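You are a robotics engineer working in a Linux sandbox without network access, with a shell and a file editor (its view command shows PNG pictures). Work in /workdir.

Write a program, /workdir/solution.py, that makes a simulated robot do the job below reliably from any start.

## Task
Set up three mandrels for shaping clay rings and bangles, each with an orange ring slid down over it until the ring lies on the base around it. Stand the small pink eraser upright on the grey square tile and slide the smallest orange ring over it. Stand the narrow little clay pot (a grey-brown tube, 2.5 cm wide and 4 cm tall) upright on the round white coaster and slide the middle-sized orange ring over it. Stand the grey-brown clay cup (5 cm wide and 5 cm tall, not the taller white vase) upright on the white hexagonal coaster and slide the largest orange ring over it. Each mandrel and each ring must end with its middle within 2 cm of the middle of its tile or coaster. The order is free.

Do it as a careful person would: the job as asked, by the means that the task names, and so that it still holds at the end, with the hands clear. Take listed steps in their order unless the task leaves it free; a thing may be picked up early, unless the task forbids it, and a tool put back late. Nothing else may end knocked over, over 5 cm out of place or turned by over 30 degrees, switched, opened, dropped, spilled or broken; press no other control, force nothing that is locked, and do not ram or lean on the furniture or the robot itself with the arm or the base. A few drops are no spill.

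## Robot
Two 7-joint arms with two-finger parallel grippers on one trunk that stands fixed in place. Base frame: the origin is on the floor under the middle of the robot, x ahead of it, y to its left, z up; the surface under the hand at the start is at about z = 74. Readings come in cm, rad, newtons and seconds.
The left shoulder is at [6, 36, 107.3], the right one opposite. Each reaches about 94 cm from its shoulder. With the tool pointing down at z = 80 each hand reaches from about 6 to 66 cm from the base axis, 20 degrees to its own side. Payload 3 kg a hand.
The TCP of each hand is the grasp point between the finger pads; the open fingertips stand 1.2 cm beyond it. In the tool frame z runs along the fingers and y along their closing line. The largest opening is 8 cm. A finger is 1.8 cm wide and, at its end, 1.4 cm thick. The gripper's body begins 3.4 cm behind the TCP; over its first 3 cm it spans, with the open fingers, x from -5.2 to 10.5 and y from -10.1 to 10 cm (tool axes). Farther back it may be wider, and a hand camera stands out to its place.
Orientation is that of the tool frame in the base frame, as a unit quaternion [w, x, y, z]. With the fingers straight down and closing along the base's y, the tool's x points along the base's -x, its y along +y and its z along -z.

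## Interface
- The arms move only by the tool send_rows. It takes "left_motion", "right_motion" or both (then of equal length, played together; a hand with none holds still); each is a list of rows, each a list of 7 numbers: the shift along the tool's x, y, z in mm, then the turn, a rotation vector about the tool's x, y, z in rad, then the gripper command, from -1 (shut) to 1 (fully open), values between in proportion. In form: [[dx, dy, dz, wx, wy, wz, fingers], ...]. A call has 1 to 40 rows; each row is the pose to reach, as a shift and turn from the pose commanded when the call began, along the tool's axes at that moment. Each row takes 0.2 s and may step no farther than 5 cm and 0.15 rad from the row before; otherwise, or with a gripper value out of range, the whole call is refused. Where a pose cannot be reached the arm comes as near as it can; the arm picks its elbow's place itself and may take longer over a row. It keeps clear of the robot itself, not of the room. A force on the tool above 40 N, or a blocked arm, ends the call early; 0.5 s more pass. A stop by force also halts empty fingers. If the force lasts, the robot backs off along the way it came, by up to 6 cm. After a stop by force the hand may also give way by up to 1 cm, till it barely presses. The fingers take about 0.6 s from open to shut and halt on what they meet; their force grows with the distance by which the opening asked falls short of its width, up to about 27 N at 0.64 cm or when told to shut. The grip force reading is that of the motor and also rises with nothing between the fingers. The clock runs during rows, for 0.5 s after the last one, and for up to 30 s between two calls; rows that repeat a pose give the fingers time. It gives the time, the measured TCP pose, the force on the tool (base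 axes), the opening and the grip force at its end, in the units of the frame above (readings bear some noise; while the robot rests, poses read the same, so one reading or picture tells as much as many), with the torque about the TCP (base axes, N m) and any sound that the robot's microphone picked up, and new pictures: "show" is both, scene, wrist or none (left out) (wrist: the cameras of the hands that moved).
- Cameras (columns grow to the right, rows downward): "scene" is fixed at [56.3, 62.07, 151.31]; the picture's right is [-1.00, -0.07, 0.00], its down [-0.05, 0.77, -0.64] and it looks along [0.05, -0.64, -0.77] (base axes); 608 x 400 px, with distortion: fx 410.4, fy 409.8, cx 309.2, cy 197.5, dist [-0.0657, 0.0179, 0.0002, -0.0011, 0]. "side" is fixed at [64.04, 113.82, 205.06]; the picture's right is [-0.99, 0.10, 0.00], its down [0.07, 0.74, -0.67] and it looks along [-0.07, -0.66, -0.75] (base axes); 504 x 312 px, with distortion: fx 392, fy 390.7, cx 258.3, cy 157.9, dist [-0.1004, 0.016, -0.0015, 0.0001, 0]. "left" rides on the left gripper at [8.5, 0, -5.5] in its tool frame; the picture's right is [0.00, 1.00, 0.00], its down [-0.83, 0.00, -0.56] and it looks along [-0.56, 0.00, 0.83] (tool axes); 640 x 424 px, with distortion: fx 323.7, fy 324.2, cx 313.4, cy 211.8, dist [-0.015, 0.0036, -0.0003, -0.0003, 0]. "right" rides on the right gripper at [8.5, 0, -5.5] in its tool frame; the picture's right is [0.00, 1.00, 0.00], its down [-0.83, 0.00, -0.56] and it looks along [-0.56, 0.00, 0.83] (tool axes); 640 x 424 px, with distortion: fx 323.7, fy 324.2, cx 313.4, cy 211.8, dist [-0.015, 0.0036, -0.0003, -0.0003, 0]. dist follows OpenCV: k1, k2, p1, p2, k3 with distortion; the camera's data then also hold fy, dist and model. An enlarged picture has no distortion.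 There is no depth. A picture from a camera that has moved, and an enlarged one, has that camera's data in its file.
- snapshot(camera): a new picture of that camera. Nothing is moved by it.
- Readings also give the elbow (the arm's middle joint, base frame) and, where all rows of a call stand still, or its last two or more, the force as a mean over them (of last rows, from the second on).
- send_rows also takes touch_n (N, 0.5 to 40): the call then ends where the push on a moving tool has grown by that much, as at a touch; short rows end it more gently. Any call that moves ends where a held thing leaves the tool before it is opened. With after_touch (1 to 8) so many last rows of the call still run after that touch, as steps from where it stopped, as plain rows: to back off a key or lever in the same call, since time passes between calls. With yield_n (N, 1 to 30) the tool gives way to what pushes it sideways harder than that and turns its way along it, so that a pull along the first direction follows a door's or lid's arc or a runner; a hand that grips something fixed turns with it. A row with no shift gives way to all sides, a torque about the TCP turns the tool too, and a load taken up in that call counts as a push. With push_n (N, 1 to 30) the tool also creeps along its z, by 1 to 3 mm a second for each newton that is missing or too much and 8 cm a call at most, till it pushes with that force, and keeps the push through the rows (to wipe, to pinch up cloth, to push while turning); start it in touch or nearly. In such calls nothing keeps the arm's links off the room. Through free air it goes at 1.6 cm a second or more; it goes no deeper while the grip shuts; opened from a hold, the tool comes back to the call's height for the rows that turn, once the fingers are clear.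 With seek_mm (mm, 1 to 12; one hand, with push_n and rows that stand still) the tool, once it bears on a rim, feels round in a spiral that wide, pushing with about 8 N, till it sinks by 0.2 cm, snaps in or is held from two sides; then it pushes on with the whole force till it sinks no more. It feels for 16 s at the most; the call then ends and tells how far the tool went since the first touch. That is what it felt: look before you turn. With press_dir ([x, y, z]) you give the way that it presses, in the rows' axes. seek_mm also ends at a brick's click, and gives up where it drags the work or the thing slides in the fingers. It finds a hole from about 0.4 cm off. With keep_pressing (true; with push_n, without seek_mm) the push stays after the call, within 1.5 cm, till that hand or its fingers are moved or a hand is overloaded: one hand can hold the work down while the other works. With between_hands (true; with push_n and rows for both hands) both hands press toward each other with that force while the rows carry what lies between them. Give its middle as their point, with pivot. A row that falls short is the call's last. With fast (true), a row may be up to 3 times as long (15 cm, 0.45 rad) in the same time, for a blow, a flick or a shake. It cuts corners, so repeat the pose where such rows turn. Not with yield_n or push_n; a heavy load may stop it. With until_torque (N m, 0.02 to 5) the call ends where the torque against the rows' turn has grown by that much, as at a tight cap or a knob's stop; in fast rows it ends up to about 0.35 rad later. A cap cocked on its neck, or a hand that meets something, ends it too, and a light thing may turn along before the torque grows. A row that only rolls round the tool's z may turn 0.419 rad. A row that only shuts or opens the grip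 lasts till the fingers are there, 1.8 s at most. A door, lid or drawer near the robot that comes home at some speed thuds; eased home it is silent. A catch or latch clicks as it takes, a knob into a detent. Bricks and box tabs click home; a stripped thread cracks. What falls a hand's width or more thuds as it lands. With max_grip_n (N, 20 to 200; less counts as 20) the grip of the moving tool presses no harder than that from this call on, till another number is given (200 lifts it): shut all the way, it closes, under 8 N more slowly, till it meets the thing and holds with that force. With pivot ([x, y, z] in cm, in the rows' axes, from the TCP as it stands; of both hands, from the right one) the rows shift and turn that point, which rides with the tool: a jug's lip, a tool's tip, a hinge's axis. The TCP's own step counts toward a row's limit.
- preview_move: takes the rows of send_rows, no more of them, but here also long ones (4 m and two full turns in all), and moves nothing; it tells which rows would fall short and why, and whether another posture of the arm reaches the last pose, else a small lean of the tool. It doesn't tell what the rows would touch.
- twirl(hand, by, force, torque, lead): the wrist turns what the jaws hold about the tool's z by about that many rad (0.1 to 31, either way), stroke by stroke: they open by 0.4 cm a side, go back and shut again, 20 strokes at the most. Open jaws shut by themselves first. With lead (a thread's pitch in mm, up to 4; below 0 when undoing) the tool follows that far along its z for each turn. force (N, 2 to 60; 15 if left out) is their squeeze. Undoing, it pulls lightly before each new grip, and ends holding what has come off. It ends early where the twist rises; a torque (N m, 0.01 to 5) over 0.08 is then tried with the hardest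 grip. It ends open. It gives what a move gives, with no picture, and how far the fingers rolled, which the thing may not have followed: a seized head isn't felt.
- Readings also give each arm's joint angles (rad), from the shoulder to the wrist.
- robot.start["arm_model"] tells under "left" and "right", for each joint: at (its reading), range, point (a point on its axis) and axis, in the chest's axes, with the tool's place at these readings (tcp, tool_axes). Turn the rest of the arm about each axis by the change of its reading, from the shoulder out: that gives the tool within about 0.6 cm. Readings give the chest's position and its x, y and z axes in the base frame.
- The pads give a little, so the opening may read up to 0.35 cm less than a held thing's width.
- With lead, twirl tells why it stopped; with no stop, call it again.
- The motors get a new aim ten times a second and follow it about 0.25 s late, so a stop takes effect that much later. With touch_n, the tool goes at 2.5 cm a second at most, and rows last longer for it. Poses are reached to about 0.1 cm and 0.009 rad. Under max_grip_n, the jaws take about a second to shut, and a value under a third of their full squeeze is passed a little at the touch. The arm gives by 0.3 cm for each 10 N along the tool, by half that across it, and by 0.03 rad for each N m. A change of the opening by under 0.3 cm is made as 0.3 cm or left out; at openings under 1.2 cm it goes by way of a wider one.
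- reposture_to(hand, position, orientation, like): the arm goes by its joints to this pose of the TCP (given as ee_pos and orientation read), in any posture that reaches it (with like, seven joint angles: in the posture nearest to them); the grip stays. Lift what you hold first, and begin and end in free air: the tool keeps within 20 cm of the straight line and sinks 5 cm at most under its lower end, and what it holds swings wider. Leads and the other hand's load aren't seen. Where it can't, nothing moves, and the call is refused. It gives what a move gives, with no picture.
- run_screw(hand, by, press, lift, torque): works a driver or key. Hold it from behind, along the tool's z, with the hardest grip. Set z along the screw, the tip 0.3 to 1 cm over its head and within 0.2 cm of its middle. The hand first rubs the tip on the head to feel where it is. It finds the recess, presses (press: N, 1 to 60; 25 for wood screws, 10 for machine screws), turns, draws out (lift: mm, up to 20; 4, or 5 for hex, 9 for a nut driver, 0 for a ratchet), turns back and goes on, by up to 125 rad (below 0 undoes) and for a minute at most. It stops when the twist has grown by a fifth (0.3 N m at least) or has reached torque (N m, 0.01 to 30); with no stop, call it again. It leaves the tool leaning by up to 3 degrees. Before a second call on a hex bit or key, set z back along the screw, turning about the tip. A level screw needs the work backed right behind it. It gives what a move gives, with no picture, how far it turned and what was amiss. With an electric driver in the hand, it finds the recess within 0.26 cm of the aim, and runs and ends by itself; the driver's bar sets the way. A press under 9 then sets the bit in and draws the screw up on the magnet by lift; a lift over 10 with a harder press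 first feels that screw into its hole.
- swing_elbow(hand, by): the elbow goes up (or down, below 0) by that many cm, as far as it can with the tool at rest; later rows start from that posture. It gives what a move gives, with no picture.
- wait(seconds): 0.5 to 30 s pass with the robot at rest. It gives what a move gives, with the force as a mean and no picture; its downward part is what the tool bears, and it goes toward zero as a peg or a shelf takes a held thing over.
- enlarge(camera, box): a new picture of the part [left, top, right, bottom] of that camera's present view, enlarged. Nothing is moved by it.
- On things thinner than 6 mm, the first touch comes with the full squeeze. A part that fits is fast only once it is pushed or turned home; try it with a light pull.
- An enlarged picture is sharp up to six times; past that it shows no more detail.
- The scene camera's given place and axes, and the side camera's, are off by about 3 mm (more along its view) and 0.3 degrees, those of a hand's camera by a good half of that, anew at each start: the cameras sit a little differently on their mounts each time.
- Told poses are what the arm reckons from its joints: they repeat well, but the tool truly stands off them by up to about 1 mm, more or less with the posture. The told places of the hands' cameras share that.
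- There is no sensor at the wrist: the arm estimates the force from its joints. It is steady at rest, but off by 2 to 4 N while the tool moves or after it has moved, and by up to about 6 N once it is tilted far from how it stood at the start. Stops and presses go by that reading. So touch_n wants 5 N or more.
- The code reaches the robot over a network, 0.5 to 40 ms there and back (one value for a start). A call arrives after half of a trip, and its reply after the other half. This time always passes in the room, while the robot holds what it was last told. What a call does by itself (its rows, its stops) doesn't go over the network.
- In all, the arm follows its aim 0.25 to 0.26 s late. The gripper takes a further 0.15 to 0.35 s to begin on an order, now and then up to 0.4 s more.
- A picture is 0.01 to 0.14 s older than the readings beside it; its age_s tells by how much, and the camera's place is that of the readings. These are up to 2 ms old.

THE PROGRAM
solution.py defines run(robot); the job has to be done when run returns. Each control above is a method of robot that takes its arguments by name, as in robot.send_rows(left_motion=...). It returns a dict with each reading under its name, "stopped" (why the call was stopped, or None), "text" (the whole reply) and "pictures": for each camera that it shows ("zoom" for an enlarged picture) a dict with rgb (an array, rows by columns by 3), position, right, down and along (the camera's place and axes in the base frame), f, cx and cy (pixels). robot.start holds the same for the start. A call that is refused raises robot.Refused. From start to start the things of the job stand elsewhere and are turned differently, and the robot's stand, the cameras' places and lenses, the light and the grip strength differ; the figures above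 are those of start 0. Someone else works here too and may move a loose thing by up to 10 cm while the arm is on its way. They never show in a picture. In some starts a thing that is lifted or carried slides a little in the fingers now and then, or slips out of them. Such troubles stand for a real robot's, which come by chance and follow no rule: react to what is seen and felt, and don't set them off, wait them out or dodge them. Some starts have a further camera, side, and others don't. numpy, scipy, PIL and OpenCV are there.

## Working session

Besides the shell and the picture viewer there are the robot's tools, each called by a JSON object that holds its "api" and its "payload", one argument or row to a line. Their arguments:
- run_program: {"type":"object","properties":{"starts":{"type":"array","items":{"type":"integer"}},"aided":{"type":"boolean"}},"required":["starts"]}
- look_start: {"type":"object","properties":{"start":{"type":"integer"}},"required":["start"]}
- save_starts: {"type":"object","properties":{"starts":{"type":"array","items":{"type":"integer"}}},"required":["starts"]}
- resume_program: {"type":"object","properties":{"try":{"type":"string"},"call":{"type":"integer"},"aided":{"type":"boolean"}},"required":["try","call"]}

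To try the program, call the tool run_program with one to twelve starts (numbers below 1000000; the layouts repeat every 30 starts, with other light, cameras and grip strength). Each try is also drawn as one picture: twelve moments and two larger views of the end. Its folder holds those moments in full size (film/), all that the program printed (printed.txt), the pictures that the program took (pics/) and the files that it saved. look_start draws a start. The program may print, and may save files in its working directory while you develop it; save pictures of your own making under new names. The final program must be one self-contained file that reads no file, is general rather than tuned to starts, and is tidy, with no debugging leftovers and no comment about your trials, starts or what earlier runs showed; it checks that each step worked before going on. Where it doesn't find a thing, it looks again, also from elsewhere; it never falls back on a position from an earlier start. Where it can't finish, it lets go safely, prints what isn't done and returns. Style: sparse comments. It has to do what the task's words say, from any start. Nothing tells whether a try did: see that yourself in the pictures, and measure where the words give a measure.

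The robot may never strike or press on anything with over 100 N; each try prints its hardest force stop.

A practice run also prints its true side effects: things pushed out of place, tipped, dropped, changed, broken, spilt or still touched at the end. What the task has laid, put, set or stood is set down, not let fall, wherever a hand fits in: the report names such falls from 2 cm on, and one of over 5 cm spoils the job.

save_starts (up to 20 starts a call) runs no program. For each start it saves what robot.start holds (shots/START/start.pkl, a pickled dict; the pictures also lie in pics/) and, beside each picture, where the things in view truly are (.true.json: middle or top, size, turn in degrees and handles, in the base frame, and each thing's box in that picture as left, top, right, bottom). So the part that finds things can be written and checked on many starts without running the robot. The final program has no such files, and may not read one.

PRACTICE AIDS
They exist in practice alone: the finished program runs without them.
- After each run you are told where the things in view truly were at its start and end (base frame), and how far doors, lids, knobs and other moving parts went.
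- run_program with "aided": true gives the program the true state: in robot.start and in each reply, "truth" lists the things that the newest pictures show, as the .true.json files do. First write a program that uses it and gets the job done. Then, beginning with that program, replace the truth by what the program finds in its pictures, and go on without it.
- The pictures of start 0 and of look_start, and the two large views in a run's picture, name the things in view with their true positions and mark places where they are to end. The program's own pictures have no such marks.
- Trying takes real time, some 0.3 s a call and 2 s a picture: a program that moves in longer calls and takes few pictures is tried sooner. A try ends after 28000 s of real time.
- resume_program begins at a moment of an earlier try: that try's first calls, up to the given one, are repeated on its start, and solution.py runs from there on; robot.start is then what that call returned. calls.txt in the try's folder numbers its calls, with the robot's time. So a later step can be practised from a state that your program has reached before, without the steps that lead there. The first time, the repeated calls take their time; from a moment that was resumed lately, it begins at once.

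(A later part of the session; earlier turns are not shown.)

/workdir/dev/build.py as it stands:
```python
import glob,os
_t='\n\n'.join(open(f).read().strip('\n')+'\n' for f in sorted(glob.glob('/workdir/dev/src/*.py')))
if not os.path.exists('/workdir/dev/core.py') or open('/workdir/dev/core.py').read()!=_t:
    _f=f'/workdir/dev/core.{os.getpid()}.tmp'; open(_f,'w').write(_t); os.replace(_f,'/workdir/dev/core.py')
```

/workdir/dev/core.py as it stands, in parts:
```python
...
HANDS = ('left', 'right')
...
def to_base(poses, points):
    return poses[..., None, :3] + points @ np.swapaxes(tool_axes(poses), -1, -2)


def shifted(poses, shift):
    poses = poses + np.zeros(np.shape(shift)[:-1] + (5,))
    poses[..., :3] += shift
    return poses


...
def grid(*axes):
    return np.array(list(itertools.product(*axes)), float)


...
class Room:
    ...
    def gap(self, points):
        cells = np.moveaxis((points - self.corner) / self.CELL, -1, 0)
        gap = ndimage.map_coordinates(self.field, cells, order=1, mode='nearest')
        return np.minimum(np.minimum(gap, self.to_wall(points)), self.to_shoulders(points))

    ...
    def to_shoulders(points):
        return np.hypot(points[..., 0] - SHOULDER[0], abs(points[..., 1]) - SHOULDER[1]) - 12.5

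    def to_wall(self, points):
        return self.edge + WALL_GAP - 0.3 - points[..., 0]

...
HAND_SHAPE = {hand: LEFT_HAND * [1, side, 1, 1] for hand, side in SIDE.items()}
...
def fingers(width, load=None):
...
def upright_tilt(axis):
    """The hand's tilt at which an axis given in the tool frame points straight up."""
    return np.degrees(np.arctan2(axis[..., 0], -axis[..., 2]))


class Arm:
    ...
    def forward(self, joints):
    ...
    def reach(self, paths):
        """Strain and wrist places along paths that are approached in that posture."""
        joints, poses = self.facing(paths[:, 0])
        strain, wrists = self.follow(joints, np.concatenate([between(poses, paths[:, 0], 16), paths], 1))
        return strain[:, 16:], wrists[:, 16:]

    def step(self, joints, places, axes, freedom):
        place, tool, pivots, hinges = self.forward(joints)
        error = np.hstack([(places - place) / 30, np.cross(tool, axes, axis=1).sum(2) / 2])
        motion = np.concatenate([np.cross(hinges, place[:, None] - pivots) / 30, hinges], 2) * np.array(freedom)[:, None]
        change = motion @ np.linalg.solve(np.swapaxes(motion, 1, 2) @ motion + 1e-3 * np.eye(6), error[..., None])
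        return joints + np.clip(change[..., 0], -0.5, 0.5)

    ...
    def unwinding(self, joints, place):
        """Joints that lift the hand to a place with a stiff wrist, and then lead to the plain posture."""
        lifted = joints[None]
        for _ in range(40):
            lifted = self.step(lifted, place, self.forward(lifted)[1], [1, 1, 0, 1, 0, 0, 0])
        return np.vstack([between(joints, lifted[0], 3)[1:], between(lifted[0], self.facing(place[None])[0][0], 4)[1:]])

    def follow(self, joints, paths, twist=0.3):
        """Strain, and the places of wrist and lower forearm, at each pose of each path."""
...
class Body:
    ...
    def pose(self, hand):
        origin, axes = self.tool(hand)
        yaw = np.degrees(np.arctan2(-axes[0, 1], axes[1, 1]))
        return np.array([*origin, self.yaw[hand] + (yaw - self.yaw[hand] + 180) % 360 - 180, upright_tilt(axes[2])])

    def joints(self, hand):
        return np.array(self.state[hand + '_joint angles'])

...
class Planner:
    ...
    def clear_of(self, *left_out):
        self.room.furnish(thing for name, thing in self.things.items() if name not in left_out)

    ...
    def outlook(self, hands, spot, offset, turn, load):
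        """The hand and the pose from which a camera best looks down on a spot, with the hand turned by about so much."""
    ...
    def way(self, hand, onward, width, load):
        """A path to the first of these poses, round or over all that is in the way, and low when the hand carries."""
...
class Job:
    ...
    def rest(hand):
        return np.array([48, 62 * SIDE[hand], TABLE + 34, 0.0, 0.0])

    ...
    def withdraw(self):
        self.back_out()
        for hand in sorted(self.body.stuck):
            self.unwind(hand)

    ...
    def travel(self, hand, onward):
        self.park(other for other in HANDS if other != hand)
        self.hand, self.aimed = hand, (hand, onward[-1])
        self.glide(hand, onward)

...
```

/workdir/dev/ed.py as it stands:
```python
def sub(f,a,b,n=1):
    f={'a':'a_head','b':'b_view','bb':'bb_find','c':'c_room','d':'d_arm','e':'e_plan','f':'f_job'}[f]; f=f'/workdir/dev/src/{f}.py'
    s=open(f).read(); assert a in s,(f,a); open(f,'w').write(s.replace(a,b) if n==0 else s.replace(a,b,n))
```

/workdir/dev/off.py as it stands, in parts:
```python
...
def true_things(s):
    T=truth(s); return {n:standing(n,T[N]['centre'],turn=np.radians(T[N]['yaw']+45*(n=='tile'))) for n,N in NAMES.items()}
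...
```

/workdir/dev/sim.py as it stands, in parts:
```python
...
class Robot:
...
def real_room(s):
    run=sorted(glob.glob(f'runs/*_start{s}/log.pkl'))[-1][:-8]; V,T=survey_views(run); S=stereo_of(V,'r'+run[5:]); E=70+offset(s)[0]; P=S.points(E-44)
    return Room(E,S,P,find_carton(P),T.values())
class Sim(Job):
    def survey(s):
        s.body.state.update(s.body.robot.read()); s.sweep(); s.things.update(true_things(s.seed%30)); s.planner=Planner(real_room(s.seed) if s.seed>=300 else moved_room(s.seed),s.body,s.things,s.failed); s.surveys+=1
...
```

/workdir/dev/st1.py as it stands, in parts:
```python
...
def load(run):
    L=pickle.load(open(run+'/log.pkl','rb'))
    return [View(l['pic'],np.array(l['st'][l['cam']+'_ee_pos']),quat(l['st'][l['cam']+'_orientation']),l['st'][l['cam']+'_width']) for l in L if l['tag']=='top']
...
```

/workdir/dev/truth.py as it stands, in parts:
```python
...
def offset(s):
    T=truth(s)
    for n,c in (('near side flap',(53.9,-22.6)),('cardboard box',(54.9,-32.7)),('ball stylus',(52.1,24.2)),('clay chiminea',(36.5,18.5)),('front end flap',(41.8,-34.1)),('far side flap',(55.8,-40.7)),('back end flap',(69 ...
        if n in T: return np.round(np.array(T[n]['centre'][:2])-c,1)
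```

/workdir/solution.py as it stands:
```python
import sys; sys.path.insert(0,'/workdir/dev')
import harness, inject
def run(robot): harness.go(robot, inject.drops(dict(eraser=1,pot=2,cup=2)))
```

```bash
cd /workdir; cat > dev/t_awk.py <<'E'
from sim import *
run='runs/034_start561'; M=pickle.load(open(run+'/moves.pkl','rb'))
R=Robot(561); J=Sim(R); J.seed=561; J.edge=70+offset(561)[0]
print(R.arms['right'].limits.T)
P=Planner(real_room(561),J.body,true_things(561%30),[])
for n,goal in ((60,[29.83, -27.65, 85.0, 0.0, 22.0]),(69,[29.83, -37.65, 85.0, 0.0, 22.0]),(78,J.rest('right'))):
    st=[m[3] for m in M if m[0]==n][0]; J.body.state.update(st); goal=np.array(goal)
    path,awk=P.way('right',goal[None],8.,None); print(n,awk)
    s,w=J.body.arms['right'].follow(J.body.joints('right'),path[None],.35)
    for p,a,b in list(zip(path,s[0],w[0]))[::3]: print(p,round(a,1),b[0],P.room.gap(b)-6,P.room.to_shoulders(b)-6)
E
python3 dev/t_awk.py
```

```text
[[-2.86 -1.73 -2.86  0.1  -2.86 -0.58 -3.65]
 [ 2.86  1.73  2.86  3.04  2.86  3.12  2.08]]
60 323.2456180471124
[ 35.75 -32.65  97.     0.22  21.9 ] 0.7 [ 35.31 -32.89 119.49] [6.17 2.56] [10.97  2.56]
[ 36.47 -32.42  97.     0.21  21.91] 0.6 [ 36.03 -32.7  119.49] [5.9  3.31] [11.71  3.31]
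[ 37.54 -32.07  97.06   0.18  21.92] 0.4 [ 37.11 -32.43 119.55] [5.52 4.42] [12.82  4.42]
[ 38.62 -31.73  97.06   0.15  21.94] 0.3 [ 38.2  -32.15 119.54] [5.24 5.54] [13.93  5.54]
[ 39.7  -31.38  97.06   0.12  21.95] 0.2 [ 39.28 -31.88 119.54] [5.06 6.65] [15.04  6.65]
[ 40.77 -31.04  97.06   0.09  21.96] 0.2 [ 40.37 -31.6  119.54] [4.99 7.47] [16.15  7.76]
[ 41.85 -30.69  97.06   0.06  21.97] 0.1 [ 41.45 -31.33 119.54] [5.04 6.98] [17.26  8.86]
[ 42.92 -30.35  97.06   0.03  21.99] 0.1 [ 42.54 -31.05 119.54] [5.19 6.55] [18.37  9.96]
[ 44. -30.  97.   0.  22.] 0.1 [ 43.62 -30.78 119.48] [5.46 6.14] [19.49 11.06]
[ 42.15 -29.69  97.06   0.    22.  ] 0.1 [ 41.78 -30.49 119.53] [5.09 6.81] [17.7  9.3]
[ 40.3  -29.39  97.06   0.    22.  ] 0.2 [ 39.93 -30.21 119.53] [5.   7.54] [15.92  7.54]
[ 38.46 -29.08  97.06   0.    22.  ] 0.3 [ 38.09 -29.94 119.53] [5.21 5.77] [14.16  5.77]
[ 36.61 -28.77  96.56   0.    22.  ] 0.5 [ 36.24 -29.68 119.03] [5.69 4.08] [12.4   4.08]
[ 34.76 -28.47  95.66   0.    22.  ] 1.0 [ 34.4  -29.42 118.13] [6.35 2.46] [10.65  2.46]
[ 32.91 -28.16  94.16   0.    22.  ] 1.9 [ 32.55 -29.16 116.63] [7.05 0.98] [8.92 0.98]
[ 31.06 -27.85  93.31   0.    22.  ] 3.3 [ 30.72 -28.93 115.77] [ 7.21 -0.61] [ 7.21 -0.61]
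[ 29.83 -27.65  92.81   0.    22.  ] 4.9 [ 29.5  -28.8  115.28] [ 6.07 -1.67] [ 6.07 -1.67]
69 2045.6193760105111
[ 29.75 -27.67  92.83   0.14  22.15] 7.1 [ 28.24 -28.99 115.16] [ 4.82 -2.95] [ 4.82 -2.95]
[ 30.99 -27.87  93.33   0.14  22.15] 3.3 [ 30.71 -28.94 115.8 ] [ 7.19 -0.62] [ 7.19 -0.62]
[ 32.85 -28.18  94.15   0.14  22.15] 1.9 [ 32.56 -29.18 116.62] [7.05 0.98] [8.92 0.98]
[ 34.71 -28.48  95.65   0.14  22.15] 0.9 [ 34.41 -29.44 118.13] [6.35 2.47] [10.66  2.47]
[ 36.57 -28.78  96.56   0.14  22.15] 0.5 [ 36.26 -29.69 119.04] [5.68 4.1 ] [12.41  4.1 ]
[ 38.42 -29.09  97.06   0.14  22.15] 0.3 [ 38.12 -29.94 119.53] [5.2 5.8] [14.18  5.8 ]
[ 40.28 -29.39  97.06   0.14  22.15] 0.2 [ 39.97 -30.22 119.54] [5.   7.57] [15.96  7.57]
[ 42.14 -29.7   97.06   0.14  22.15] 0.1 [ 41.83 -30.5  119.54] [5.09 6.79] [17.75  9.35]
[ 44.   -30.    96.65   0.14  22.15] 0.1 [ 43.68 -30.78 119.12] [5.47 6.1 ] [19.54 11.17]
[ 42.15 -31.    97.06   0.12  22.13] 0.1 [ 41.82 -31.62 119.54] [5.07 6.85] [17.59  9.19]
[ 40.3  -32.    97.06   0.1   22.11] 0.2 [ 39.95 -32.44 119.55] [5.01 7.25] [15.64  7.25]
[ 38.46 -32.99  97.06   0.08  22.09] 0.3 [ 38.09 -33.25 119.55] [5.29 5.32] [13.71  5.32]
[ 36.61 -33.99  96.56   0.07  22.07] 0.6 [ 36.23 -34.04 119.05] [5.88 3.46] [11.79  3.46]
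[ 34.76 -34.99  95.98   0.05  22.05] 1.1 [ 34.38 -34.85 118.47] [6.61 1.63] [9.9  1.63]
[ 32.91 -35.99  94.3    0.03  22.03] 2.4 [ 32.52 -35.64 116.79] [7.42 0.02] [8.02 0.02]
[ 31.06 -36.98  92.81   0.01  22.01] 4.7 [ 30.68 -36.44 115.3 ] [ 6.18 -1.58] [ 6.18 -1.58]
[ 29.83 -37.65  92.23   0.    22.  ] 7.1 [ 29.45 -36.91 114.71] [ 4.97 -2.71] [ 4.97 -2.71]
78 6935.423471915153
[ 29.85 -37.7   92.1    0.02  21.9 ] 10.0 [ 28.36 -36.69 114.47] [ 3.88 -3.81] [ 3.88 -3.81]
[ 32.65 -37.03  93.71   0.02  21.9 ] 2.8 [ 32.21 -36.33 116.19] [ 7.61 -0.18] [ 7.71 -0.18]
[ 36.84 -36.03  96.56   0.02  21.9 ] 0.6 [ 36.39 -35.58 119.03] [5.89 3.57] [11.9   3.57]
[ 41.03 -35.02  97.06   0.02  21.9 ] 0.2 [ 40.58 -34.85 119.52] [5.   7.53] [16.1   7.72]
[ 45.23 -34.02  97.42   0.02  21.9 ] 0.0 [ 44.77 -34.14 119.89] [5.68 5.88] [20.31 11.82]
[ 49.42 -33.01 100.87   0.02  21.9 ] 0.0 [ 48.95 -33.36 123.36] [7.71 5.02] [24.53 15.54]
[ 53.61 -32.01 104.32   0.02  21.9 ] 0.0 [ 53.15 -32.58 126.8 ] [8.22 5.42] [28.77 19.4 ]
[ 57.81 -31.   107.77   0.02  21.9 ] 0.0 [ 57.35 -31.81 130.23] [8.38 7.06] [33.02 23.36]
[ 59.6  -30.   108.     0.02  21.9 ] 0.0 [ 59.21 -30.98 130.47] [8.55 8.18] [34.94 25.24]
[ 60.17 -34.17 108.     0.02  19.04] 0.0 [ 58.61 -34.75 130.43] [6.59 7.  ] [34.13 24.44]
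[ 58.35 -38.35 108.     0.02  16.19] 0.0 [ 55.65 -38.27 130.33] [5.33 5.84] [31.2  21.57]
[ 56.52 -42.52 108.     0.01  13.33] 0.0 [ 52.74 -41.77 130.16] [4.86 5.1 ] [28.6  19.02]
[ 54.7  -46.7  108.     0.01  10.47] 0.0 [ 49.9  -45.22 129.93] [5.26 5.34] [26.36 16.82]
[ 52.87 -50.87 108.     0.01   7.62] 0.0 [ 47.15 -48.63 129.64] [6.4  6.64] [24.55 15.05]
[ 51.04 -55.04 108.     0.     4.76] 0.0 [ 44.5  -52.01 129.31] [7.79 8.47] [23.2  13.73]
[ 49.22 -59.22 108.     0.     1.9 ] 0.0 [ 41.97 -55.37 128.95] [ 9.96 10.56] [22.35 12.91]
[ 48. -62. 108.   0.   0.] 0.0 [ 40.55 -57.31 128.7 ] [11.54 11.92] [22.09 12.67]
```

```bash
cd /workdir; python3 - <<'E'
import sys; sys.path.insert(0,'dev')
from ed import sub
sub('c','''    def gap(self, points):
        cells = np.moveaxis((points - self.corner) / self.CELL, -1, 0)
        gap = ndimage.map_coordinates(self.field, cells, order=1, mode='nearest')
        return np.minimum(np.minimum(gap, self.to_wall(points)), self.to_shoulders(points))
''','''    def gap(self, points):
        return np.minimum(self.to_obstacles(points), self.to_shoulders(points))

    def to_obstacles(self, points):
        cells = np.moveaxis((points - self.corner) / self.CELL, -1, 0)
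        return np.minimum(ndimage.map_coordinates(self.field, cells, order=1, mode='nearest'), self.to_wall(points))
''')
sub('e','''    def burden(self, strain, wrists):
        gaps = self.room.gap(wrists).min((1, 2)) - WRIST_RADIUS
        return strain.max(1) + 30 * np.exp(-gaps / 0.7)
''','''    @staticmethod
    def burden(strain, wrists, gap):
        return strain.max(1) + 30 * np.exp((WRIST_RADIUS - gap(wrists).min((1, 2))) / 0.7)
''')
sub('e','self.burden(*self.body.arms[hand].reach(approach))','self.burden(*self.body.arms[hand].reach(approach), self.room.gap)')
sub('e','self.burden(*self.body.arms[hand].follow(self.body.joints(hand), paths, twist))','self.burden(*self.body.arms[hand].follow(self.body.joints(hand), paths, twist), self.room.to_obstacles)')
sub('e','''            poses = shifted(grid((0, -6), [0], TABLE''','''            poses = shifted(grid((5, 0, -6), [0], TABLE''')
sub('e','''            gaps = np.minimum((self.room.gap(to_base(poses, spheres[:, :3])) - spheres[:, 3]).min(1),
                              self.room.gap(wrists[:, -1]).min(1) - WRIST_RADIUS)
''','''            gaps = np.minimum((self.room.gap(to_base(poses, spheres[:, :3])) - spheres[:, 3]).min(1),
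                              self.room.to_obstacles(wrists[:, -1]).min(1) - WRIST_RADIUS)
            folded = np.maximum(WRIST_RADIUS + 2 - self.room.to_shoulders(wrists[:, -1]).min(1), 0)
''')
sub('e','''            costs = (np.exp(np.minimum(5 - 2 * gaps, 8)) + 10 * np.exp(-sight) + strain[:, -1] + 3 * slant + 0.3 * poses[:, 2]
''','''            costs = (np.exp(5 - 2 * gaps) + 3 * folded + 10 * np.exp(-sight) + strain[:, -1] + 3 * slant + 0.3 * poses[:, 2]
''')
sub('d','''            lifted = self.step(lifted, place, self.forward(lifted)[1], [1, 1, 0, 1, 0, 0, 0])
''','''            lifted = self.step(lifted, place, self.forward(lifted)[1], [1, 1, 0, 1, 0, 0, 0])
            lifted = np.clip(lifted, *(self.limits + [0.08, -0.08]).T)
''')
E
cat >> dev/t_awk.py <<'E'
print()
for n in (60,69,78):
    st=[m[3] for m in M if m[0]==n][0]; J.body.state.update(st); A=J.body.arms['right']; x,y=J.body.pose('right')[:2]
    T=A.unwinding(J.body.joints('right'),np.array([x,y,106.])); p,a=A.forward(T)[:2]
    for q,pp,aa in zip(T,p,a): print(q,pp,round(upright_tilt(aa[2])))
st=[m[3] for m in M if m[0]==51][0]; J.body.state.update(st)
for turn in (0,180):
  for o in ((3, 0), (-3, 5), (-3, -5)):
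    print(P.outlook(HANDS,np.array([32.83,-32.65]),o,turn,None),P.outlook(['right'],np.array([32.83,-32.65]),o,turn,None))
E
python3 dev/t_awk.py | grep -v '^\[.*\] [0-9.]* \[.*\] \[.*\] \['
```

```text
[[-2.86 -1.73 -2.86  0.1  -2.86 -0.58 -3.65]
 [ 2.86  1.73  2.86  3.04  2.86  3.12  2.08]]
60 10.191614956480516
69 13.965559350882973
78 10.059934534246088

[-0.03 -0.58  0.13  2.74  0.08  1.2   0.03] [ 36.08 -32.66 101.56] 13
[-0.02 -0.77  0.13  2.77  0.08  1.2   0.03] [ 35.75 -32.65 106.  ] 3
[-0.05 -0.55  0.09  2.54  0.05  1.18 -0.02] [ 42.97 -34.24 109.07] 2
[-0.08 -0.32  0.04  2.32  0.03  1.16 -0.07] [ 50.52 -37.36 110.55] 1
[-0.11 -0.1   0.    2.1   0.    1.14 -0.11] [ 57.87 -41.83 110.37] 0
[ 0.36 -0.92  0.2   2.95  0.22  0.77  0.1 ] [ 34.78 -19.1  106.51] -19
[ 0.61 -1.65  0.2   2.96  0.22  0.77  0.1 ] [ 23.38 -16.94 128.07] -60
[ 0.3  -1.13  0.13  2.67  0.15  0.89 -0.04] [ 35.81 -20.78 127.32] -40
[-0.02 -0.62  0.07  2.39  0.07  1.02 -0.19] [ 49.12 -33.03 121.93] -20
[-0.34 -0.1   0.    2.1   0.    1.14 -0.34] [ 55.26 -53.26 110.37] 0
[-0.   -0.93  0.13  2.96  0.01  0.77 -0.06] [ 38.72 -33.4  106.35] -19
[ 0.18 -1.65  0.13  2.96  0.01  0.77 -0.06] [ 30.33 -28.92 128.46] -61
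[ 0.14 -1.13  0.09  2.67  0.01  0.89 -0.02] [ 38.37 -28.36 127.55] -41
[ 0.11 -0.62  0.04  2.39  0.    1.02  0.03] [ 48.69 -29.41 121.97] -20
[ 0.07 -0.1   0.    2.1   0.    1.14  0.07] [ 58.06 -32.27 110.37] 0
('right', array([ 40.83, -32.65,  97.  ,   0.  ,  22.  ])) ('right', array([ 40.83, -32.65,  97.  ,   0.  ,  22.  ]))
('right', array([ 34.83, -27.65,  97.  ,   0.  ,  22.  ])) ('right', array([ 34.83, -27.65,  97.  ,   0.  ,  22.  ]))
('right', array([ 34.83, -37.65,  97.  ,   0.  ,  22.  ])) ('right', array([ 34.83, -37.65,  97.  ,   0.  ,  22.  ]))
('right', array([ 40.83, -32.65,  97.  ,  60.  ,  22.  ])) ('right', array([ 40.83, -32.65,  97.  ,  60.  ,  22.  ]))
('right', array([ 34.83, -27.65,  97.  ,  30.  ,  22.  ])) ('right', array([ 34.83, -27.65,  97.  ,  30.  ,  22.  ]))
('right', array([ 34.83, -37.65,  97.  ,   0.  ,  22.  ])) ('right', array([ 34.83, -37.65,  97.  ,   0.  ,  22.  ]))
```

```bash
cd /workdir; python3 - <<'E'
import sys; sys.path.insert(0,'dev')
from ed import sub
sub('d','''            lifted = self.step(lifted, place, self.forward(lifted)[1], [1, 1, 0, 1, 0, 0, 0])
            lifted = np.clip(lifted, *(self.limits + [0.08, -0.08]).T)
''','''            elbow = lifted[0, 3] < self.limits[3, 1] - 0.15
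            lifted = self.step(lifted, place, self.forward(lifted)[1], [1, 1, 0, elbow, 0, 0, 0])
''')
E
python3 dev/t_awk.py | grep -v '^\[.*\] [0-9.]* \[.*\] \[.*\] \['; cat dev/simall.sh
```

```text
[[-2.86 -1.73 -2.86  0.1  -2.86 -0.58 -3.65]
 [ 2.86  1.73  2.86  3.04  2.86  3.12  2.08]]
60 10.191614956480516
69 13.965559350882973
78 10.059934534246088

[-0.03 -0.58  0.13  2.74  0.08  1.2   0.03] [ 36.08 -32.66 101.56] 13
[-0.02 -0.77  0.13  2.77  0.08  1.2   0.03] [ 35.75 -32.65 106.  ] 3
[-0.05 -0.55  0.09  2.54  0.05  1.18 -0.02] [ 42.97 -34.24 109.07] 2
[-0.08 -0.32  0.04  2.32  0.03  1.16 -0.07] [ 50.52 -37.36 110.55] 1
[-0.11 -0.1   0.    2.1   0.    1.14 -0.11] [ 57.87 -41.83 110.37] 0
[ 0.14 -0.53  0.2   2.94  0.22  0.77  0.1 ] [ 35.54 -26.14  94.54] 3
[ 0.16 -0.87  0.2   2.94  0.22  0.77  0.1 ] [ 37.72 -24.88 105.57] -17
[-0.   -0.61  0.13  2.66  0.15  0.89 -0.04] [ 44.96 -30.21 109.11] -12
[-0.17 -0.36  0.07  2.38  0.07  1.02 -0.19] [ 51.56 -39.92 110.77] -6
[-0.34 -0.1   0.    2.1   0.    1.14 -0.34] [ 55.26 -53.26 110.37] 0
[-0.16 -0.57  0.13  2.97  0.01  0.77 -0.06] [ 35.94 -38.36  94.45] 2
[-0.15 -0.92  0.13  2.97  0.01  0.77 -0.06] [ 38.53 -38.32 105.53] -18
[-0.08 -0.65  0.09  2.68  0.01  0.89 -0.02] [ 44.6  -36.   109.23] -12
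[-0.   -0.37  0.04  2.39  0.    1.02  0.03] [ 51.28 -34.11 110.91] -6
[ 0.07 -0.1   0.    2.1   0.    1.14  0.07] [ 58.06 -32.27 110.37] 0
('right', array([ 40.83, -32.65,  97.  ,   0.  ,  22.  ])) ('right', array([ 40.83, -32.65,  97.  ,   0.  ,  22.  ]))
('right', array([ 34.83, -27.65,  97.  ,   0.  ,  22.  ])) ('right', array([ 34.83, -27.65,  97.  ,   0.  ,  22.  ]))
('right', array([ 34.83, -37.65,  97.  ,   0.  ,  22.  ])) ('right', array([ 34.83, -37.65,  97.  ,   0.  ,  22.  ]))
('right', array([ 40.83, -32.65,  97.  ,  60.  ,  22.  ])) ('right', array([ 40.83, -32.65,  97.  ,  60.  ,  22.  ]))
('right', array([ 34.83, -27.65,  97.  ,  30.  ,  22.  ])) ('right', array([ 34.83, -27.65,  97.  ,  30.  ,  22.  ]))
('right', array([ 34.83, -37.65,  97.  ,   0.  ,  22.  ])) ('right', array([ 34.83, -37.65,  97.  ,   0.  ,  22.  ]))
cd /workdir; python3 dev/build.py; (python3 dev/sim.py $(seq ${1:-0} 2 ${2:-29}) > /tmp/a.txt 2>&1 & python3 dev/sim.py $(seq $((${1:-0}+1)) 2 ${2:-29}) > /tmp/b.txt 2>&1; wait); cat /tmp/a.txt /tmp/b.txt | cut -c1-170
```

```bash
cd /workdir; cat dev/stress.py dev/st.sh | cut -c1-240; cat dev/t_plan.py | cut -c1-240; nproc
```

```text
from sim import *
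def pool(J,seed):
    f=f'/workdir/dev/cache/pool{seed}.pkl'
    if os.path.exists(f) and not os.environ.get('NEW'): return [(Route(*r),n,t) for r,n,t in pickle.load(open(f,'rb'))]
    P=J.planner; T=J.things; out=[]
    for h in HANDS:
        for b,m,r in SETS:
            for n in(m,r):
                out+=[(g,n,g.poses[0,4]) for g in P.grasps(h,T[n])]
            spot=P.free_spot(r).spot
            out+=[(g,r,g.poses[0,4]) for g in P.grasps(h,standing(r,spot))]
            out+=[(g,m,g.poses[0,4]) for g in P.grasps(h,lying(m,spot,turn=np.random.rand()*6))]
            after=Planner(P.room,P.body,{**T,m:standing(m,T[b].centre,T[b].top)},[])
            for t in P.TILTS:
                out.append((cheapest(after.set_downs(h,held(r,t),Goal(b,m),t-3)),r,t))
    out=[o for o in out if o[0].cost<16]
    pickle.dump([((r.hand,r.poses,r.cost),n,t) for r,n,t in out],open(f,'wb')); return out
UW=[]; uw=Job.unwind
Job.unwind=lambda s,h:(UW.append(h),uw(s,h))
def stress(seed,N):
    UW.clear()
    R=Robot(seed); J=Sim(R); R.job=J; J.seed=seed; J.order=[]; J.edge=70+offset(seed)[0]; J.survey(); Pl=pool(J,seed); rng=np.random.default_rng(seed); bad=0; tight=0; t0=R.t; c0=time.time(); zs=[]; q5=[]; q3=[]
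    w=np.array([1+3*(abs(r.poses[0,4])>28) for r,n,t in Pl],float); last=None
    for i in range(N):
        ww=w*np.array([1 if r.hand==J.hand else .15 for r,n,t in Pl]); r,n,t=Pl[rng.choice(len(Pl),p=ww/ww.sum())]
        J.load=held(n,t) if r.hand==J.hand and i%2 and last is not None else None; k=len(R.rec); J.body.asked[r.hand]=3. if J.load else 6.; msg=''
        try:
            J.travel(r.hand,r.poses[::-1]); J.descend(r,r.poses[2::-1]); J.exit=r.poses[:3 if not i%2 else 4]; J.back_out()
        except Trouble as e: msg=str(e)
        Q=np.vstack([x[4] for x in R.rec[k:] if x[0]==r.hand]); A=R.arms[r.hand]; L=A.limits; sl=np.minimum(Q-L[:,0],L[:,1]-Q); p,a,piv,_=A.forward(Q)
        J.planner.clear_of(); RM=J.planner.room; g=np.minimum(RM.to_wall(piv[:,4]),RM.field[RM.index(piv[:,4])]).min()-WRIST_RADIUS; q5.append(abs(Q[:,4]).max()); q3.append(abs(Q[:,2]).max()); el=piv[:,3,2].min()
        if J.load: zs.append(p[:,2].max())
        if g<0 or el<105 or msg:
            bad+=1
            if VERB: print(seed,i,r.hand,last is not None and last.round(),'->',r.poses[0].round(),f'cost {r.cost:.0f} slack {sl.min():.2f} j{sl.min(0).argmin()+1} wrist {g:.1f} elbow {el:.0f}',Q[0],Q[-1],msg)
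            if os.environ.get('I')==str(i):
                for q,pp,aa,pv in list(zip(Q,p,a,piv))[::2]: print(pp.round(),round(np.degrees(np.arctan2(-aa[0,1],aa[1,1]))),round(upright_tilt(aa[2])),q,pv[4].round(),RM.gap(pv[4:5]).round(1))
                return
            for h in HANDS: R.q[h]=R.arms[h].facing(np.array([[45,40*SIDE[h]]]))[0][0]
            J.body.state.update(R.read()); J.body.yaw=dict.fromkeys(HANDS,0.); J.exit=None; last=None
        else: last=r.poses[0]; tight+=sl.min()<.1
    print(seed,'pool',len(Pl),'bad',bad,'tight',tight,'of',N,f'sim {(R.t-t0)/N:.0f}s cpu {(time.time()-c0)/N:.1f} high carries {np.mean(np.array(zs)>98):.2f} mean top {np.mean(zs):.1f} q5 {np.percentile(q5,[90,97,100])} q3 {np.percentile(q3
for s in sys.argv[2:]: stress(int(s),int(sys.argv[1]))
cd /workdir; python3 dev/build.py; (python3 dev/stress.py ${1:-200} 12 8 17 > /tmp/a.txt 2>&1 & python3 dev/stress.py ${1:-200} 29 13 5 > /tmp/b.txt 2>&1; wait); cat /tmp/a.txt /tmp/b.txt | sed 's/  */ /g' | cut -c1-250
from off import *
import copy
from harness import fmt
class FakeBody:
    def __init__(s,seed):
        st=pickle.load(open(f'shots/{seed%30}/start.pkl','rb'))
        s.arms={h:Arm(st['arm_model'][h],np.array(st['chest position']),np.array(st['chest axes'])) for h in HANDS}
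        s.q={h:np.array(st[h+'_joint angles']) for h in HANDS}; s.p={h:np.r_[st[h+'_ee_pos'],0,0] for h in HANDS}
    def pose(s,h): return s.p[h]
    def joints(s,h): return s.q[h]
def carton(s): return Carton(*(np.array([54.9,-32.7])+offset(s)),np.radians(6.1))
def room_of(s,T):
    L=pickle.load(open(f'runs/006_start{s}/log.pkl','rb'))
    V=[mkview(l) for l in L if l['tag']=='top']; E=70+offset(s)[0]; S=stereo_of(V,s)
    for v in V: v.wood=np.median(np.log(v.rgb[:300:5,::5]+10.)@TINT,(0,1))
    return Room(E,S,S.points(E-BENCH_DEPTH),carton(s),T.values())
R0=room_of(30,true_things(30))
def moved_room(s):
    d=offset(s)-offset(30); R=copy.copy(R0); R.edge=R0.edge+d[0]; R.corner=R0.corner+np.r_[d,0]; R.cells=R0.cells+np.r_[d,0]; return R
def gaps(P,route,load):
    S=np.concatenate([between(a,b,6) for a,b in zip(route.poses,route.poses[1:])])
    return [round(float((P.room.gap(to_base(S,x[:,:3]))-x[:,3]).min()),1) for x in(fingers(opening(load),load),HAND_SHAPE[route.hand])]
if __name__=='__main__':
  for s in map(int,sys.argv[1:]):
    T=true_things(s); J=Job.__new__(Job); J.things=T; P=J.planner=Planner(moved_room(s),FakeBody(s),T); t=time.time(); order=[]
    for i in range(12):
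        st=J.choose()
        if st is None: break
        c,n,g,goal=st; load=T[n].relative(g.poses[0,:3],tool_axes(g.poses[0])); d=P.best_set_down(g.hand,load,goal); a2=gaps(P,d,load); P.clear_of(n); a=gaps(P,g,load)
        k=lambda x:round(np.linalg.norm(x.poses[2,:2]-x.poses[0,:2])); order.append(n+g.hand[0].upper())
        if g.cost+d.cost>9 or not goal.base: print(f'{s:2} {n:7}{g.hand:6}tilt {g.poses[0,4]:4.0f} pick {g.cost:5.1f} yaw {g.poses[0,3]:5.0f} k{k(g)} {a} | put {d.cost:5.1f} yaw {d.poses[0,3]:5.0f} k{k(d)} {a2} {fmt(goal)}')
        p=goal.point(T); T[n]=standing(n,p,p[2])
    if len(order)!=6 or order[0][0]!='e' or time.time()-t>15: print(s,order,f'{time.time()-t:.0f}s')
2
```

```bash
cd /workdir; cat > dev/t_looks.py <<'E'
from sim import *
UW=[]; uw=Job.unwind
Job.unwind=lambda s,h:(UW.append(h),uw(s,h))
def test(seed,N):
    R=Robot(seed); J=Sim(R); R.job=J; J.seed=seed; J.order=[]; J.edge=70+offset(seed)[0]; J.survey(); rng=np.random.default_rng(seed); P=J.planner; o=offset(seed); worst=9
    for i in range(N):
        while True:
            spot=np.array([rng.uniform(29,69)+o[0],rng.uniform(-42,42)+o[1]]); P.clear_of()
            if P.room.to_obstacles(np.append(spot,75.5)[None])[0]>.8: break
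        k=len(R.rec); UW.clear(); txt=[]; msg=''
        try:
          for turn in (0,180)[:1+i%2]:
            first=True
            for off in ((3, 0), (-3, 5), (-3, -5)):
                h,p=P.outlook(HANDS if first else [J.hand],spot,off,turn*first,None); first=False; J.travel(h,p[None]); txt.append(h[0]+str((p-np.r_[spot,74,0,0]).round().astype(int).tolist()))
        except Trouble as e: msg=str(e); J.withdraw()
        P.clear_of(); g=9; gw=9; sl=9
        for h in HANDS:
            Q=[x[4] for x in R.rec[k:] if x[0]==h]
            if not Q: continue
            Q=np.vstack(Q); A=R.arms[h]; p,a,piv,_=A.forward(Q); S=np.vstack([fingers(8.),HAND_SHAPE[h]])
            g=min(g,(P.room.to_obstacles(p[:,None]+S[:,:3]@np.swapaxes(a,1,2))-S[:,3]).min()); gw=min(gw,P.room.to_obstacles(piv[:,4]).min()-6); sl=min(sl,np.minimum(Q-A.limits[:,0],A.limits[:,1]-Q).min())
        worst=min(worst,g)
        if g<1 or gw<.5 or UW or msg or sl<.05: print(seed,i,spot.round(),f'gap {g:.1f} wrist {gw:.1f} slack {sl:.2f}',UW,msg,*txt,flush=True)
    print(seed,'worst',worst)
for s in sys.argv[2:]: test(int(s),int(sys.argv[1]))
E
python3 dev/build.py; time (python3 dev/t_looks.py 60 21 12 8 > /tmp/a.txt 2>&1 & python3 dev/t_looks.py 60 29 13 5 > /tmp/b.txt 2>&1; wait); cat /tmp/a.txt /tmp/b.txt | sed 's/, /,/g' | cut -c1-220
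```

```text
21 22 [43. 32.] gap 1.0 wrist 4.9 slack 0.30 []  l[8,0,11,0,22] l[2,5,11,0,22] l[2,-5,11,0,22]
21 worst 0.9997648913896935
12 8 [27. 37.] gap 1.0 wrist 9.0 slack 0.04 []  l[8,0,11,0,22] l[2,5,11,0,22] l[2,-5,11,0,22]
12 9 [50. 31.] gap 1.0 wrist 9.0 slack 0.14 []  l[8,0,11,0,0] l[2,5,11,0,22] l[2,-5,11,0,22] l[3,0,11,-180,22] l[2,5,11,-150,22] l[-3,-5,11,-150,22]
12 12 [25. 37.] gap 1.5 wrist 9.0 slack 0.00 ['left']  l[8,0,11,0,22] l[2,5,11,0,22] l[2,-5,23,30,22]
12 13 [29.  8.] gap 1.0 wrist 7.8 slack 0.08 []  l[8,0,11,30,22] l[2,5,16,0,22] l[2,-5,11,0,22] l[3,0,11,-120,22] l[2,5,11,-90,22] l[2,-5,11,-90,22]
12 33 [52. 33.] gap 1.0 wrist 4.9 slack 0.28 []  l[8,0,11,0,0] l[2,5,11,0,0] l[2,-5,11,0,0] l[-3,0,11,-180,0] l[-3,5,11,-150,22] l[-3,-5,11,-150,22]
12 38 [ 24. -36.] gap 1.0 wrist 4.9 slack 0.03 ['right']  r[8,0,23,0,22] r[2,5,23,-30,22] r[2,-5,23,30,22]
12 39 [54. 34.] gap 1.0 wrist 4.9 slack 0.13 []  l[-3,0,11,0,22] l[2,5,11,0,0] l[2,-5,11,0,0] l[-3,0,11,-180,22] l[-3,5,11,-150,22] l[-3,-5,11,-150,22]
12 44 [25. 36.] gap 1.0 wrist 4.9 slack 0.00 []  l[8,0,11,0,22] l[2,5,11,0,22] l[2,-5,11,0,22]
12 45 [ 28. -25.] gap 1.0 wrist 4.9 slack 0.01 []  r[8,0,23,0,22] r[2,5,16,60,22] r[2,-5,23,0,22] r[8,0,23,60,22] r[2,5,16,60,22] r[2,-5,23,0,22]
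12 46 [ 26. -41.] gap 1.0 wrist 5.0 slack 0.09 []  r[8,0,23,0,22] r[2,5,23,0,22] r[2,-5,16,0,22]
12 47 [29. 35.] gap 1.0 wrist 4.9 slack 0.11 []  l[8,0,11,0,22] l[2,5,11,0,22] l[2,-5,11,0,22] l[8,0,11,-30,22] l[2,5,11,0,22] l[2,-5,11,0,22]
12 53 [59. -5.] gap 1.0 wrist 8.4 slack 0.46 []  l[-3,0,11,0,0] l[2,5,11,0,0] l[2,-5,16,0,0] l[-3,0,11,-180,22] l[-9,5,11,-180,22] l[-9,-5,16,-180,22]
12 worst 0.9940028371366765
8 13 [67. 28.] gap 1.0 wrist 9.0 slack 0.55 []  l[-3,0,11,30,0] l[-3,5,11,30,0] l[-3,-5,11,30,0] l[-3,0,11,-180,22] l[-9,5,11,-180,22] l[-9,-5,11,-180,22]
8 33 [47. 21.] gap 3.9 wrist 9.0 slack 0.02 []  l[-3,0,11,-210,22] l[2,5,11,-180,22] l[-3,-5,11,-180,22] l[8,0,11,0,22] l[2,5,11,0,22] l[2,-5,11,0,22]
8 55 [57.  4.] gap 1.0 wrist 8.4 slack 0.65 []  l[8,0,11,30,0] l[2,5,11,30,0] l[2,-5,11,60,22] l[3,0,11,-120,22] l[-3,5,11,-120,22] l[-3,-5,16,-120,22]
8 worst 0.9932297802116068
29 5 [68. 30.] gap 1.0 wrist 4.9 slack 0.65 []  l[-3,0,11,0,0] l[-3,5,11,0,0] l[-3,-5,11,0,0] l[-3,0,11,-150,22] l[-9,5,11,-150,22] l[-9,-5,11,-150,22]
29 worst 0.9958351663609193
13 worst 1.0009325382018144
5 1 [31. 42.] gap 1.0 wrist 5.0 slack 0.16 []  l[8,0,11,0,22] l[2,5,11,0,22] l[2,-5,11,0,22] l[8,0,11,30,22] l[2,5,11,30,22] l[2,-5,11,0,22]
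5 29 [58. 29.] gap 1.0 wrist 9.0 slack 0.56 []  l[3,0,11,60,22] l[2,5,11,60,22] l[2,-5,11,60,22] l[3,0,11,-120,22] l[-3,5,11,-120,22] l[-3,-5,11,-120,22]
5 41 [ 29. -26.] gap 1.0 wrist 5.0 slack 0.21 []  r[8,0,23,0,22] r[2,5,16,0,22] r[2,-5,23,0,22] r[8,0,23,60,22] r[2,5,16,0,22] r[2,-5,23,0,22]
5 43 [65. -2.] gap 1.0 wrist 8.2 slack 0.58 []  l[-3,0,11,0,0] l[2,5,11,0,0] l[2,-5,16,0,0] l[-3,0,11,-180,22] l[-9,5,11,-180,22] l[-9,-5,11,-180,22]
5 worst 0.9939786595569302
real	4m59.498s
user	9m45.102s
sys	0m5.445s
```

```bash
cd /workdir; time C=30 bash dev/simall.sh | sed 's/  */ /g'
```

```text
0 eraL smaL potL midL cupL larL sim 181s cpu 14s rep 6 dev 0.5 slack 0.50 j4 q3 0.6
2 eraL smaL potL midL cupL larL sim 185s cpu 14s rep 6 dev 0.5 slack 0.35 j4 q3 0.5
4 eraL smaL potL midL cupL larL sim 190s cpu 14s rep 3 dev 0.4 slack 0.45 j4 q3 0.5
6 eraL smaL potL midL cupL larL sim 186s cpu 14s rep 4 dev 0.5 slack 0.45 j4 q3 0.5
8 eraL smaL potL midL cupL larL sim 185s cpu 17s rep 5 dev 0.5 slack 0.34 j4 q3 0.6
10 eraL smaL potL midL cupL larL sim 194s cpu 17s rep 4 dev 0.5 slack 0.36 j4 q3 0.7
12 eraL eraL smaL smaL potR midL cupL larL sim 285s cpu 61s rep 16 dev 0.5 slack 0.15 j4 q3 0.8
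14 eraL smaL potL midL cupL larL sim 183s cpu 15s rep 4 dev 0.5 slack 0.36 j4 q3 0.5
16 eraL smaL potR midL cupL larL sim 218s cpu 19s rep 12 dev 0.5 slack 0.20 j4 q3 0.6
18 eraL smaL potR midL cupL larL sim 221s cpu 15s rep 11 dev 0.5 slack 0.35 j4 q3 0.6
20 eraL smaL potL midL cupL larL sim 200s cpu 15s rep 6 dev 0.5 slack 0.43 j4 q3 0.6
22 eraL potR midL cupL larL smaL sim 217s cpu 50s rep 9 dev 0.5 slack 0.50 j4 q3 0.7
24 eraL smaL potR midL cupL larL sim 224s cpu 16s rep 8 dev 0.5 slack 0.20 j4 q3 0.6
26 eraL smaL potL midL cupL larL sim 189s cpu 15s rep 7 dev 0.5 slack 0.18 j4 q3 0.7
28 eraL smaL potL midL cupL larL sim 185s cpu 14s rep 5 dev 0.5 slack 0.41 j4 q3 0.5
1 eraL smaL potL midL cupL larL sim 185s cpu 14s rep 4 dev 0.5 slack 0.36 j4 q3 0.5
3 eraL smaL potL midL cupL larL sim 184s cpu 13s rep 4 dev 0.5 slack 0.36 j4 q3 0.5
5 eraL smaL potR midL cupL larL sim 236s cpu 15s rep 13 dev 0.5 slack 0.35 j4 q3 0.7
7 eraR eraL smaR smaL potL midL cupL larL sim 283s cpu 50s rep 7 dev 0.5 slack 0.35 j4 q3 0.6
9 eraL smaR potL midL cupL larL sim 222s cpu 20s rep 3 dev 0.4 slack 0.47 j2 q3 0.6
11 eraL eraR smaR potL midL cupL larL sim 238s cpu 30s rep 9 dev 0.5 slack 0.36 j4 q3 0.6
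13 eraL smaL potL midL cupL larL sim 195s cpu 20s rep 7 dev 0.5 slack 0.36 j4 q3 0.6
15 eraL smaL potL midL cupL larL sim 209s cpu 18s rep 9 dev 0.5 slack 0.36 j4 q3 0.5
17 eraL smaL potL midL cupL larL sim 194s cpu 20s rep 5 dev 0.5 slack 0.50 j4 q3 0.9
19 eraL smaL potL midL cupL larL sim 189s cpu 14s rep 4 dev 0.5 slack 0.50 j4 q3 0.5
21 eraL smaL potL midL cupL larL sim 198s cpu 14s rep 6 dev 0.4 slack 0.36 j4 q3 0.5
23 eraL smaL potL midL cupL larL sim 193s cpu 17s rep 5 dev 0.5 slack 0.36 j4 q3 0.6
25 eraR eraL smaL smaL potL midL cupL larL sim 241s cpu 38s rep 7 dev 0.5 slack 0.45 j4 q3 0.8
27 eraL smaL potL midL cupL larL sim 204s cpu 14s rep 10 dev 0.4 slack 0.35 j4 q3 0.8
29 eraL eraL smaL smaL potL midL cupL larL sim 241s cpu 36s rep 9 dev 0.5 slack 0.36 j4 q3 0.7
real	5m42.515s
user	10m38.697s
sys	0m10.955s
```

```bash
cd /workdir; python3 dev/build.py; cp dev/wrapper.py solution.py; cat solution.py
```

```text
import sys; sys.path.insert(0,'/workdir/dev')
import harness
def run(robot): harness.go(robot)
```

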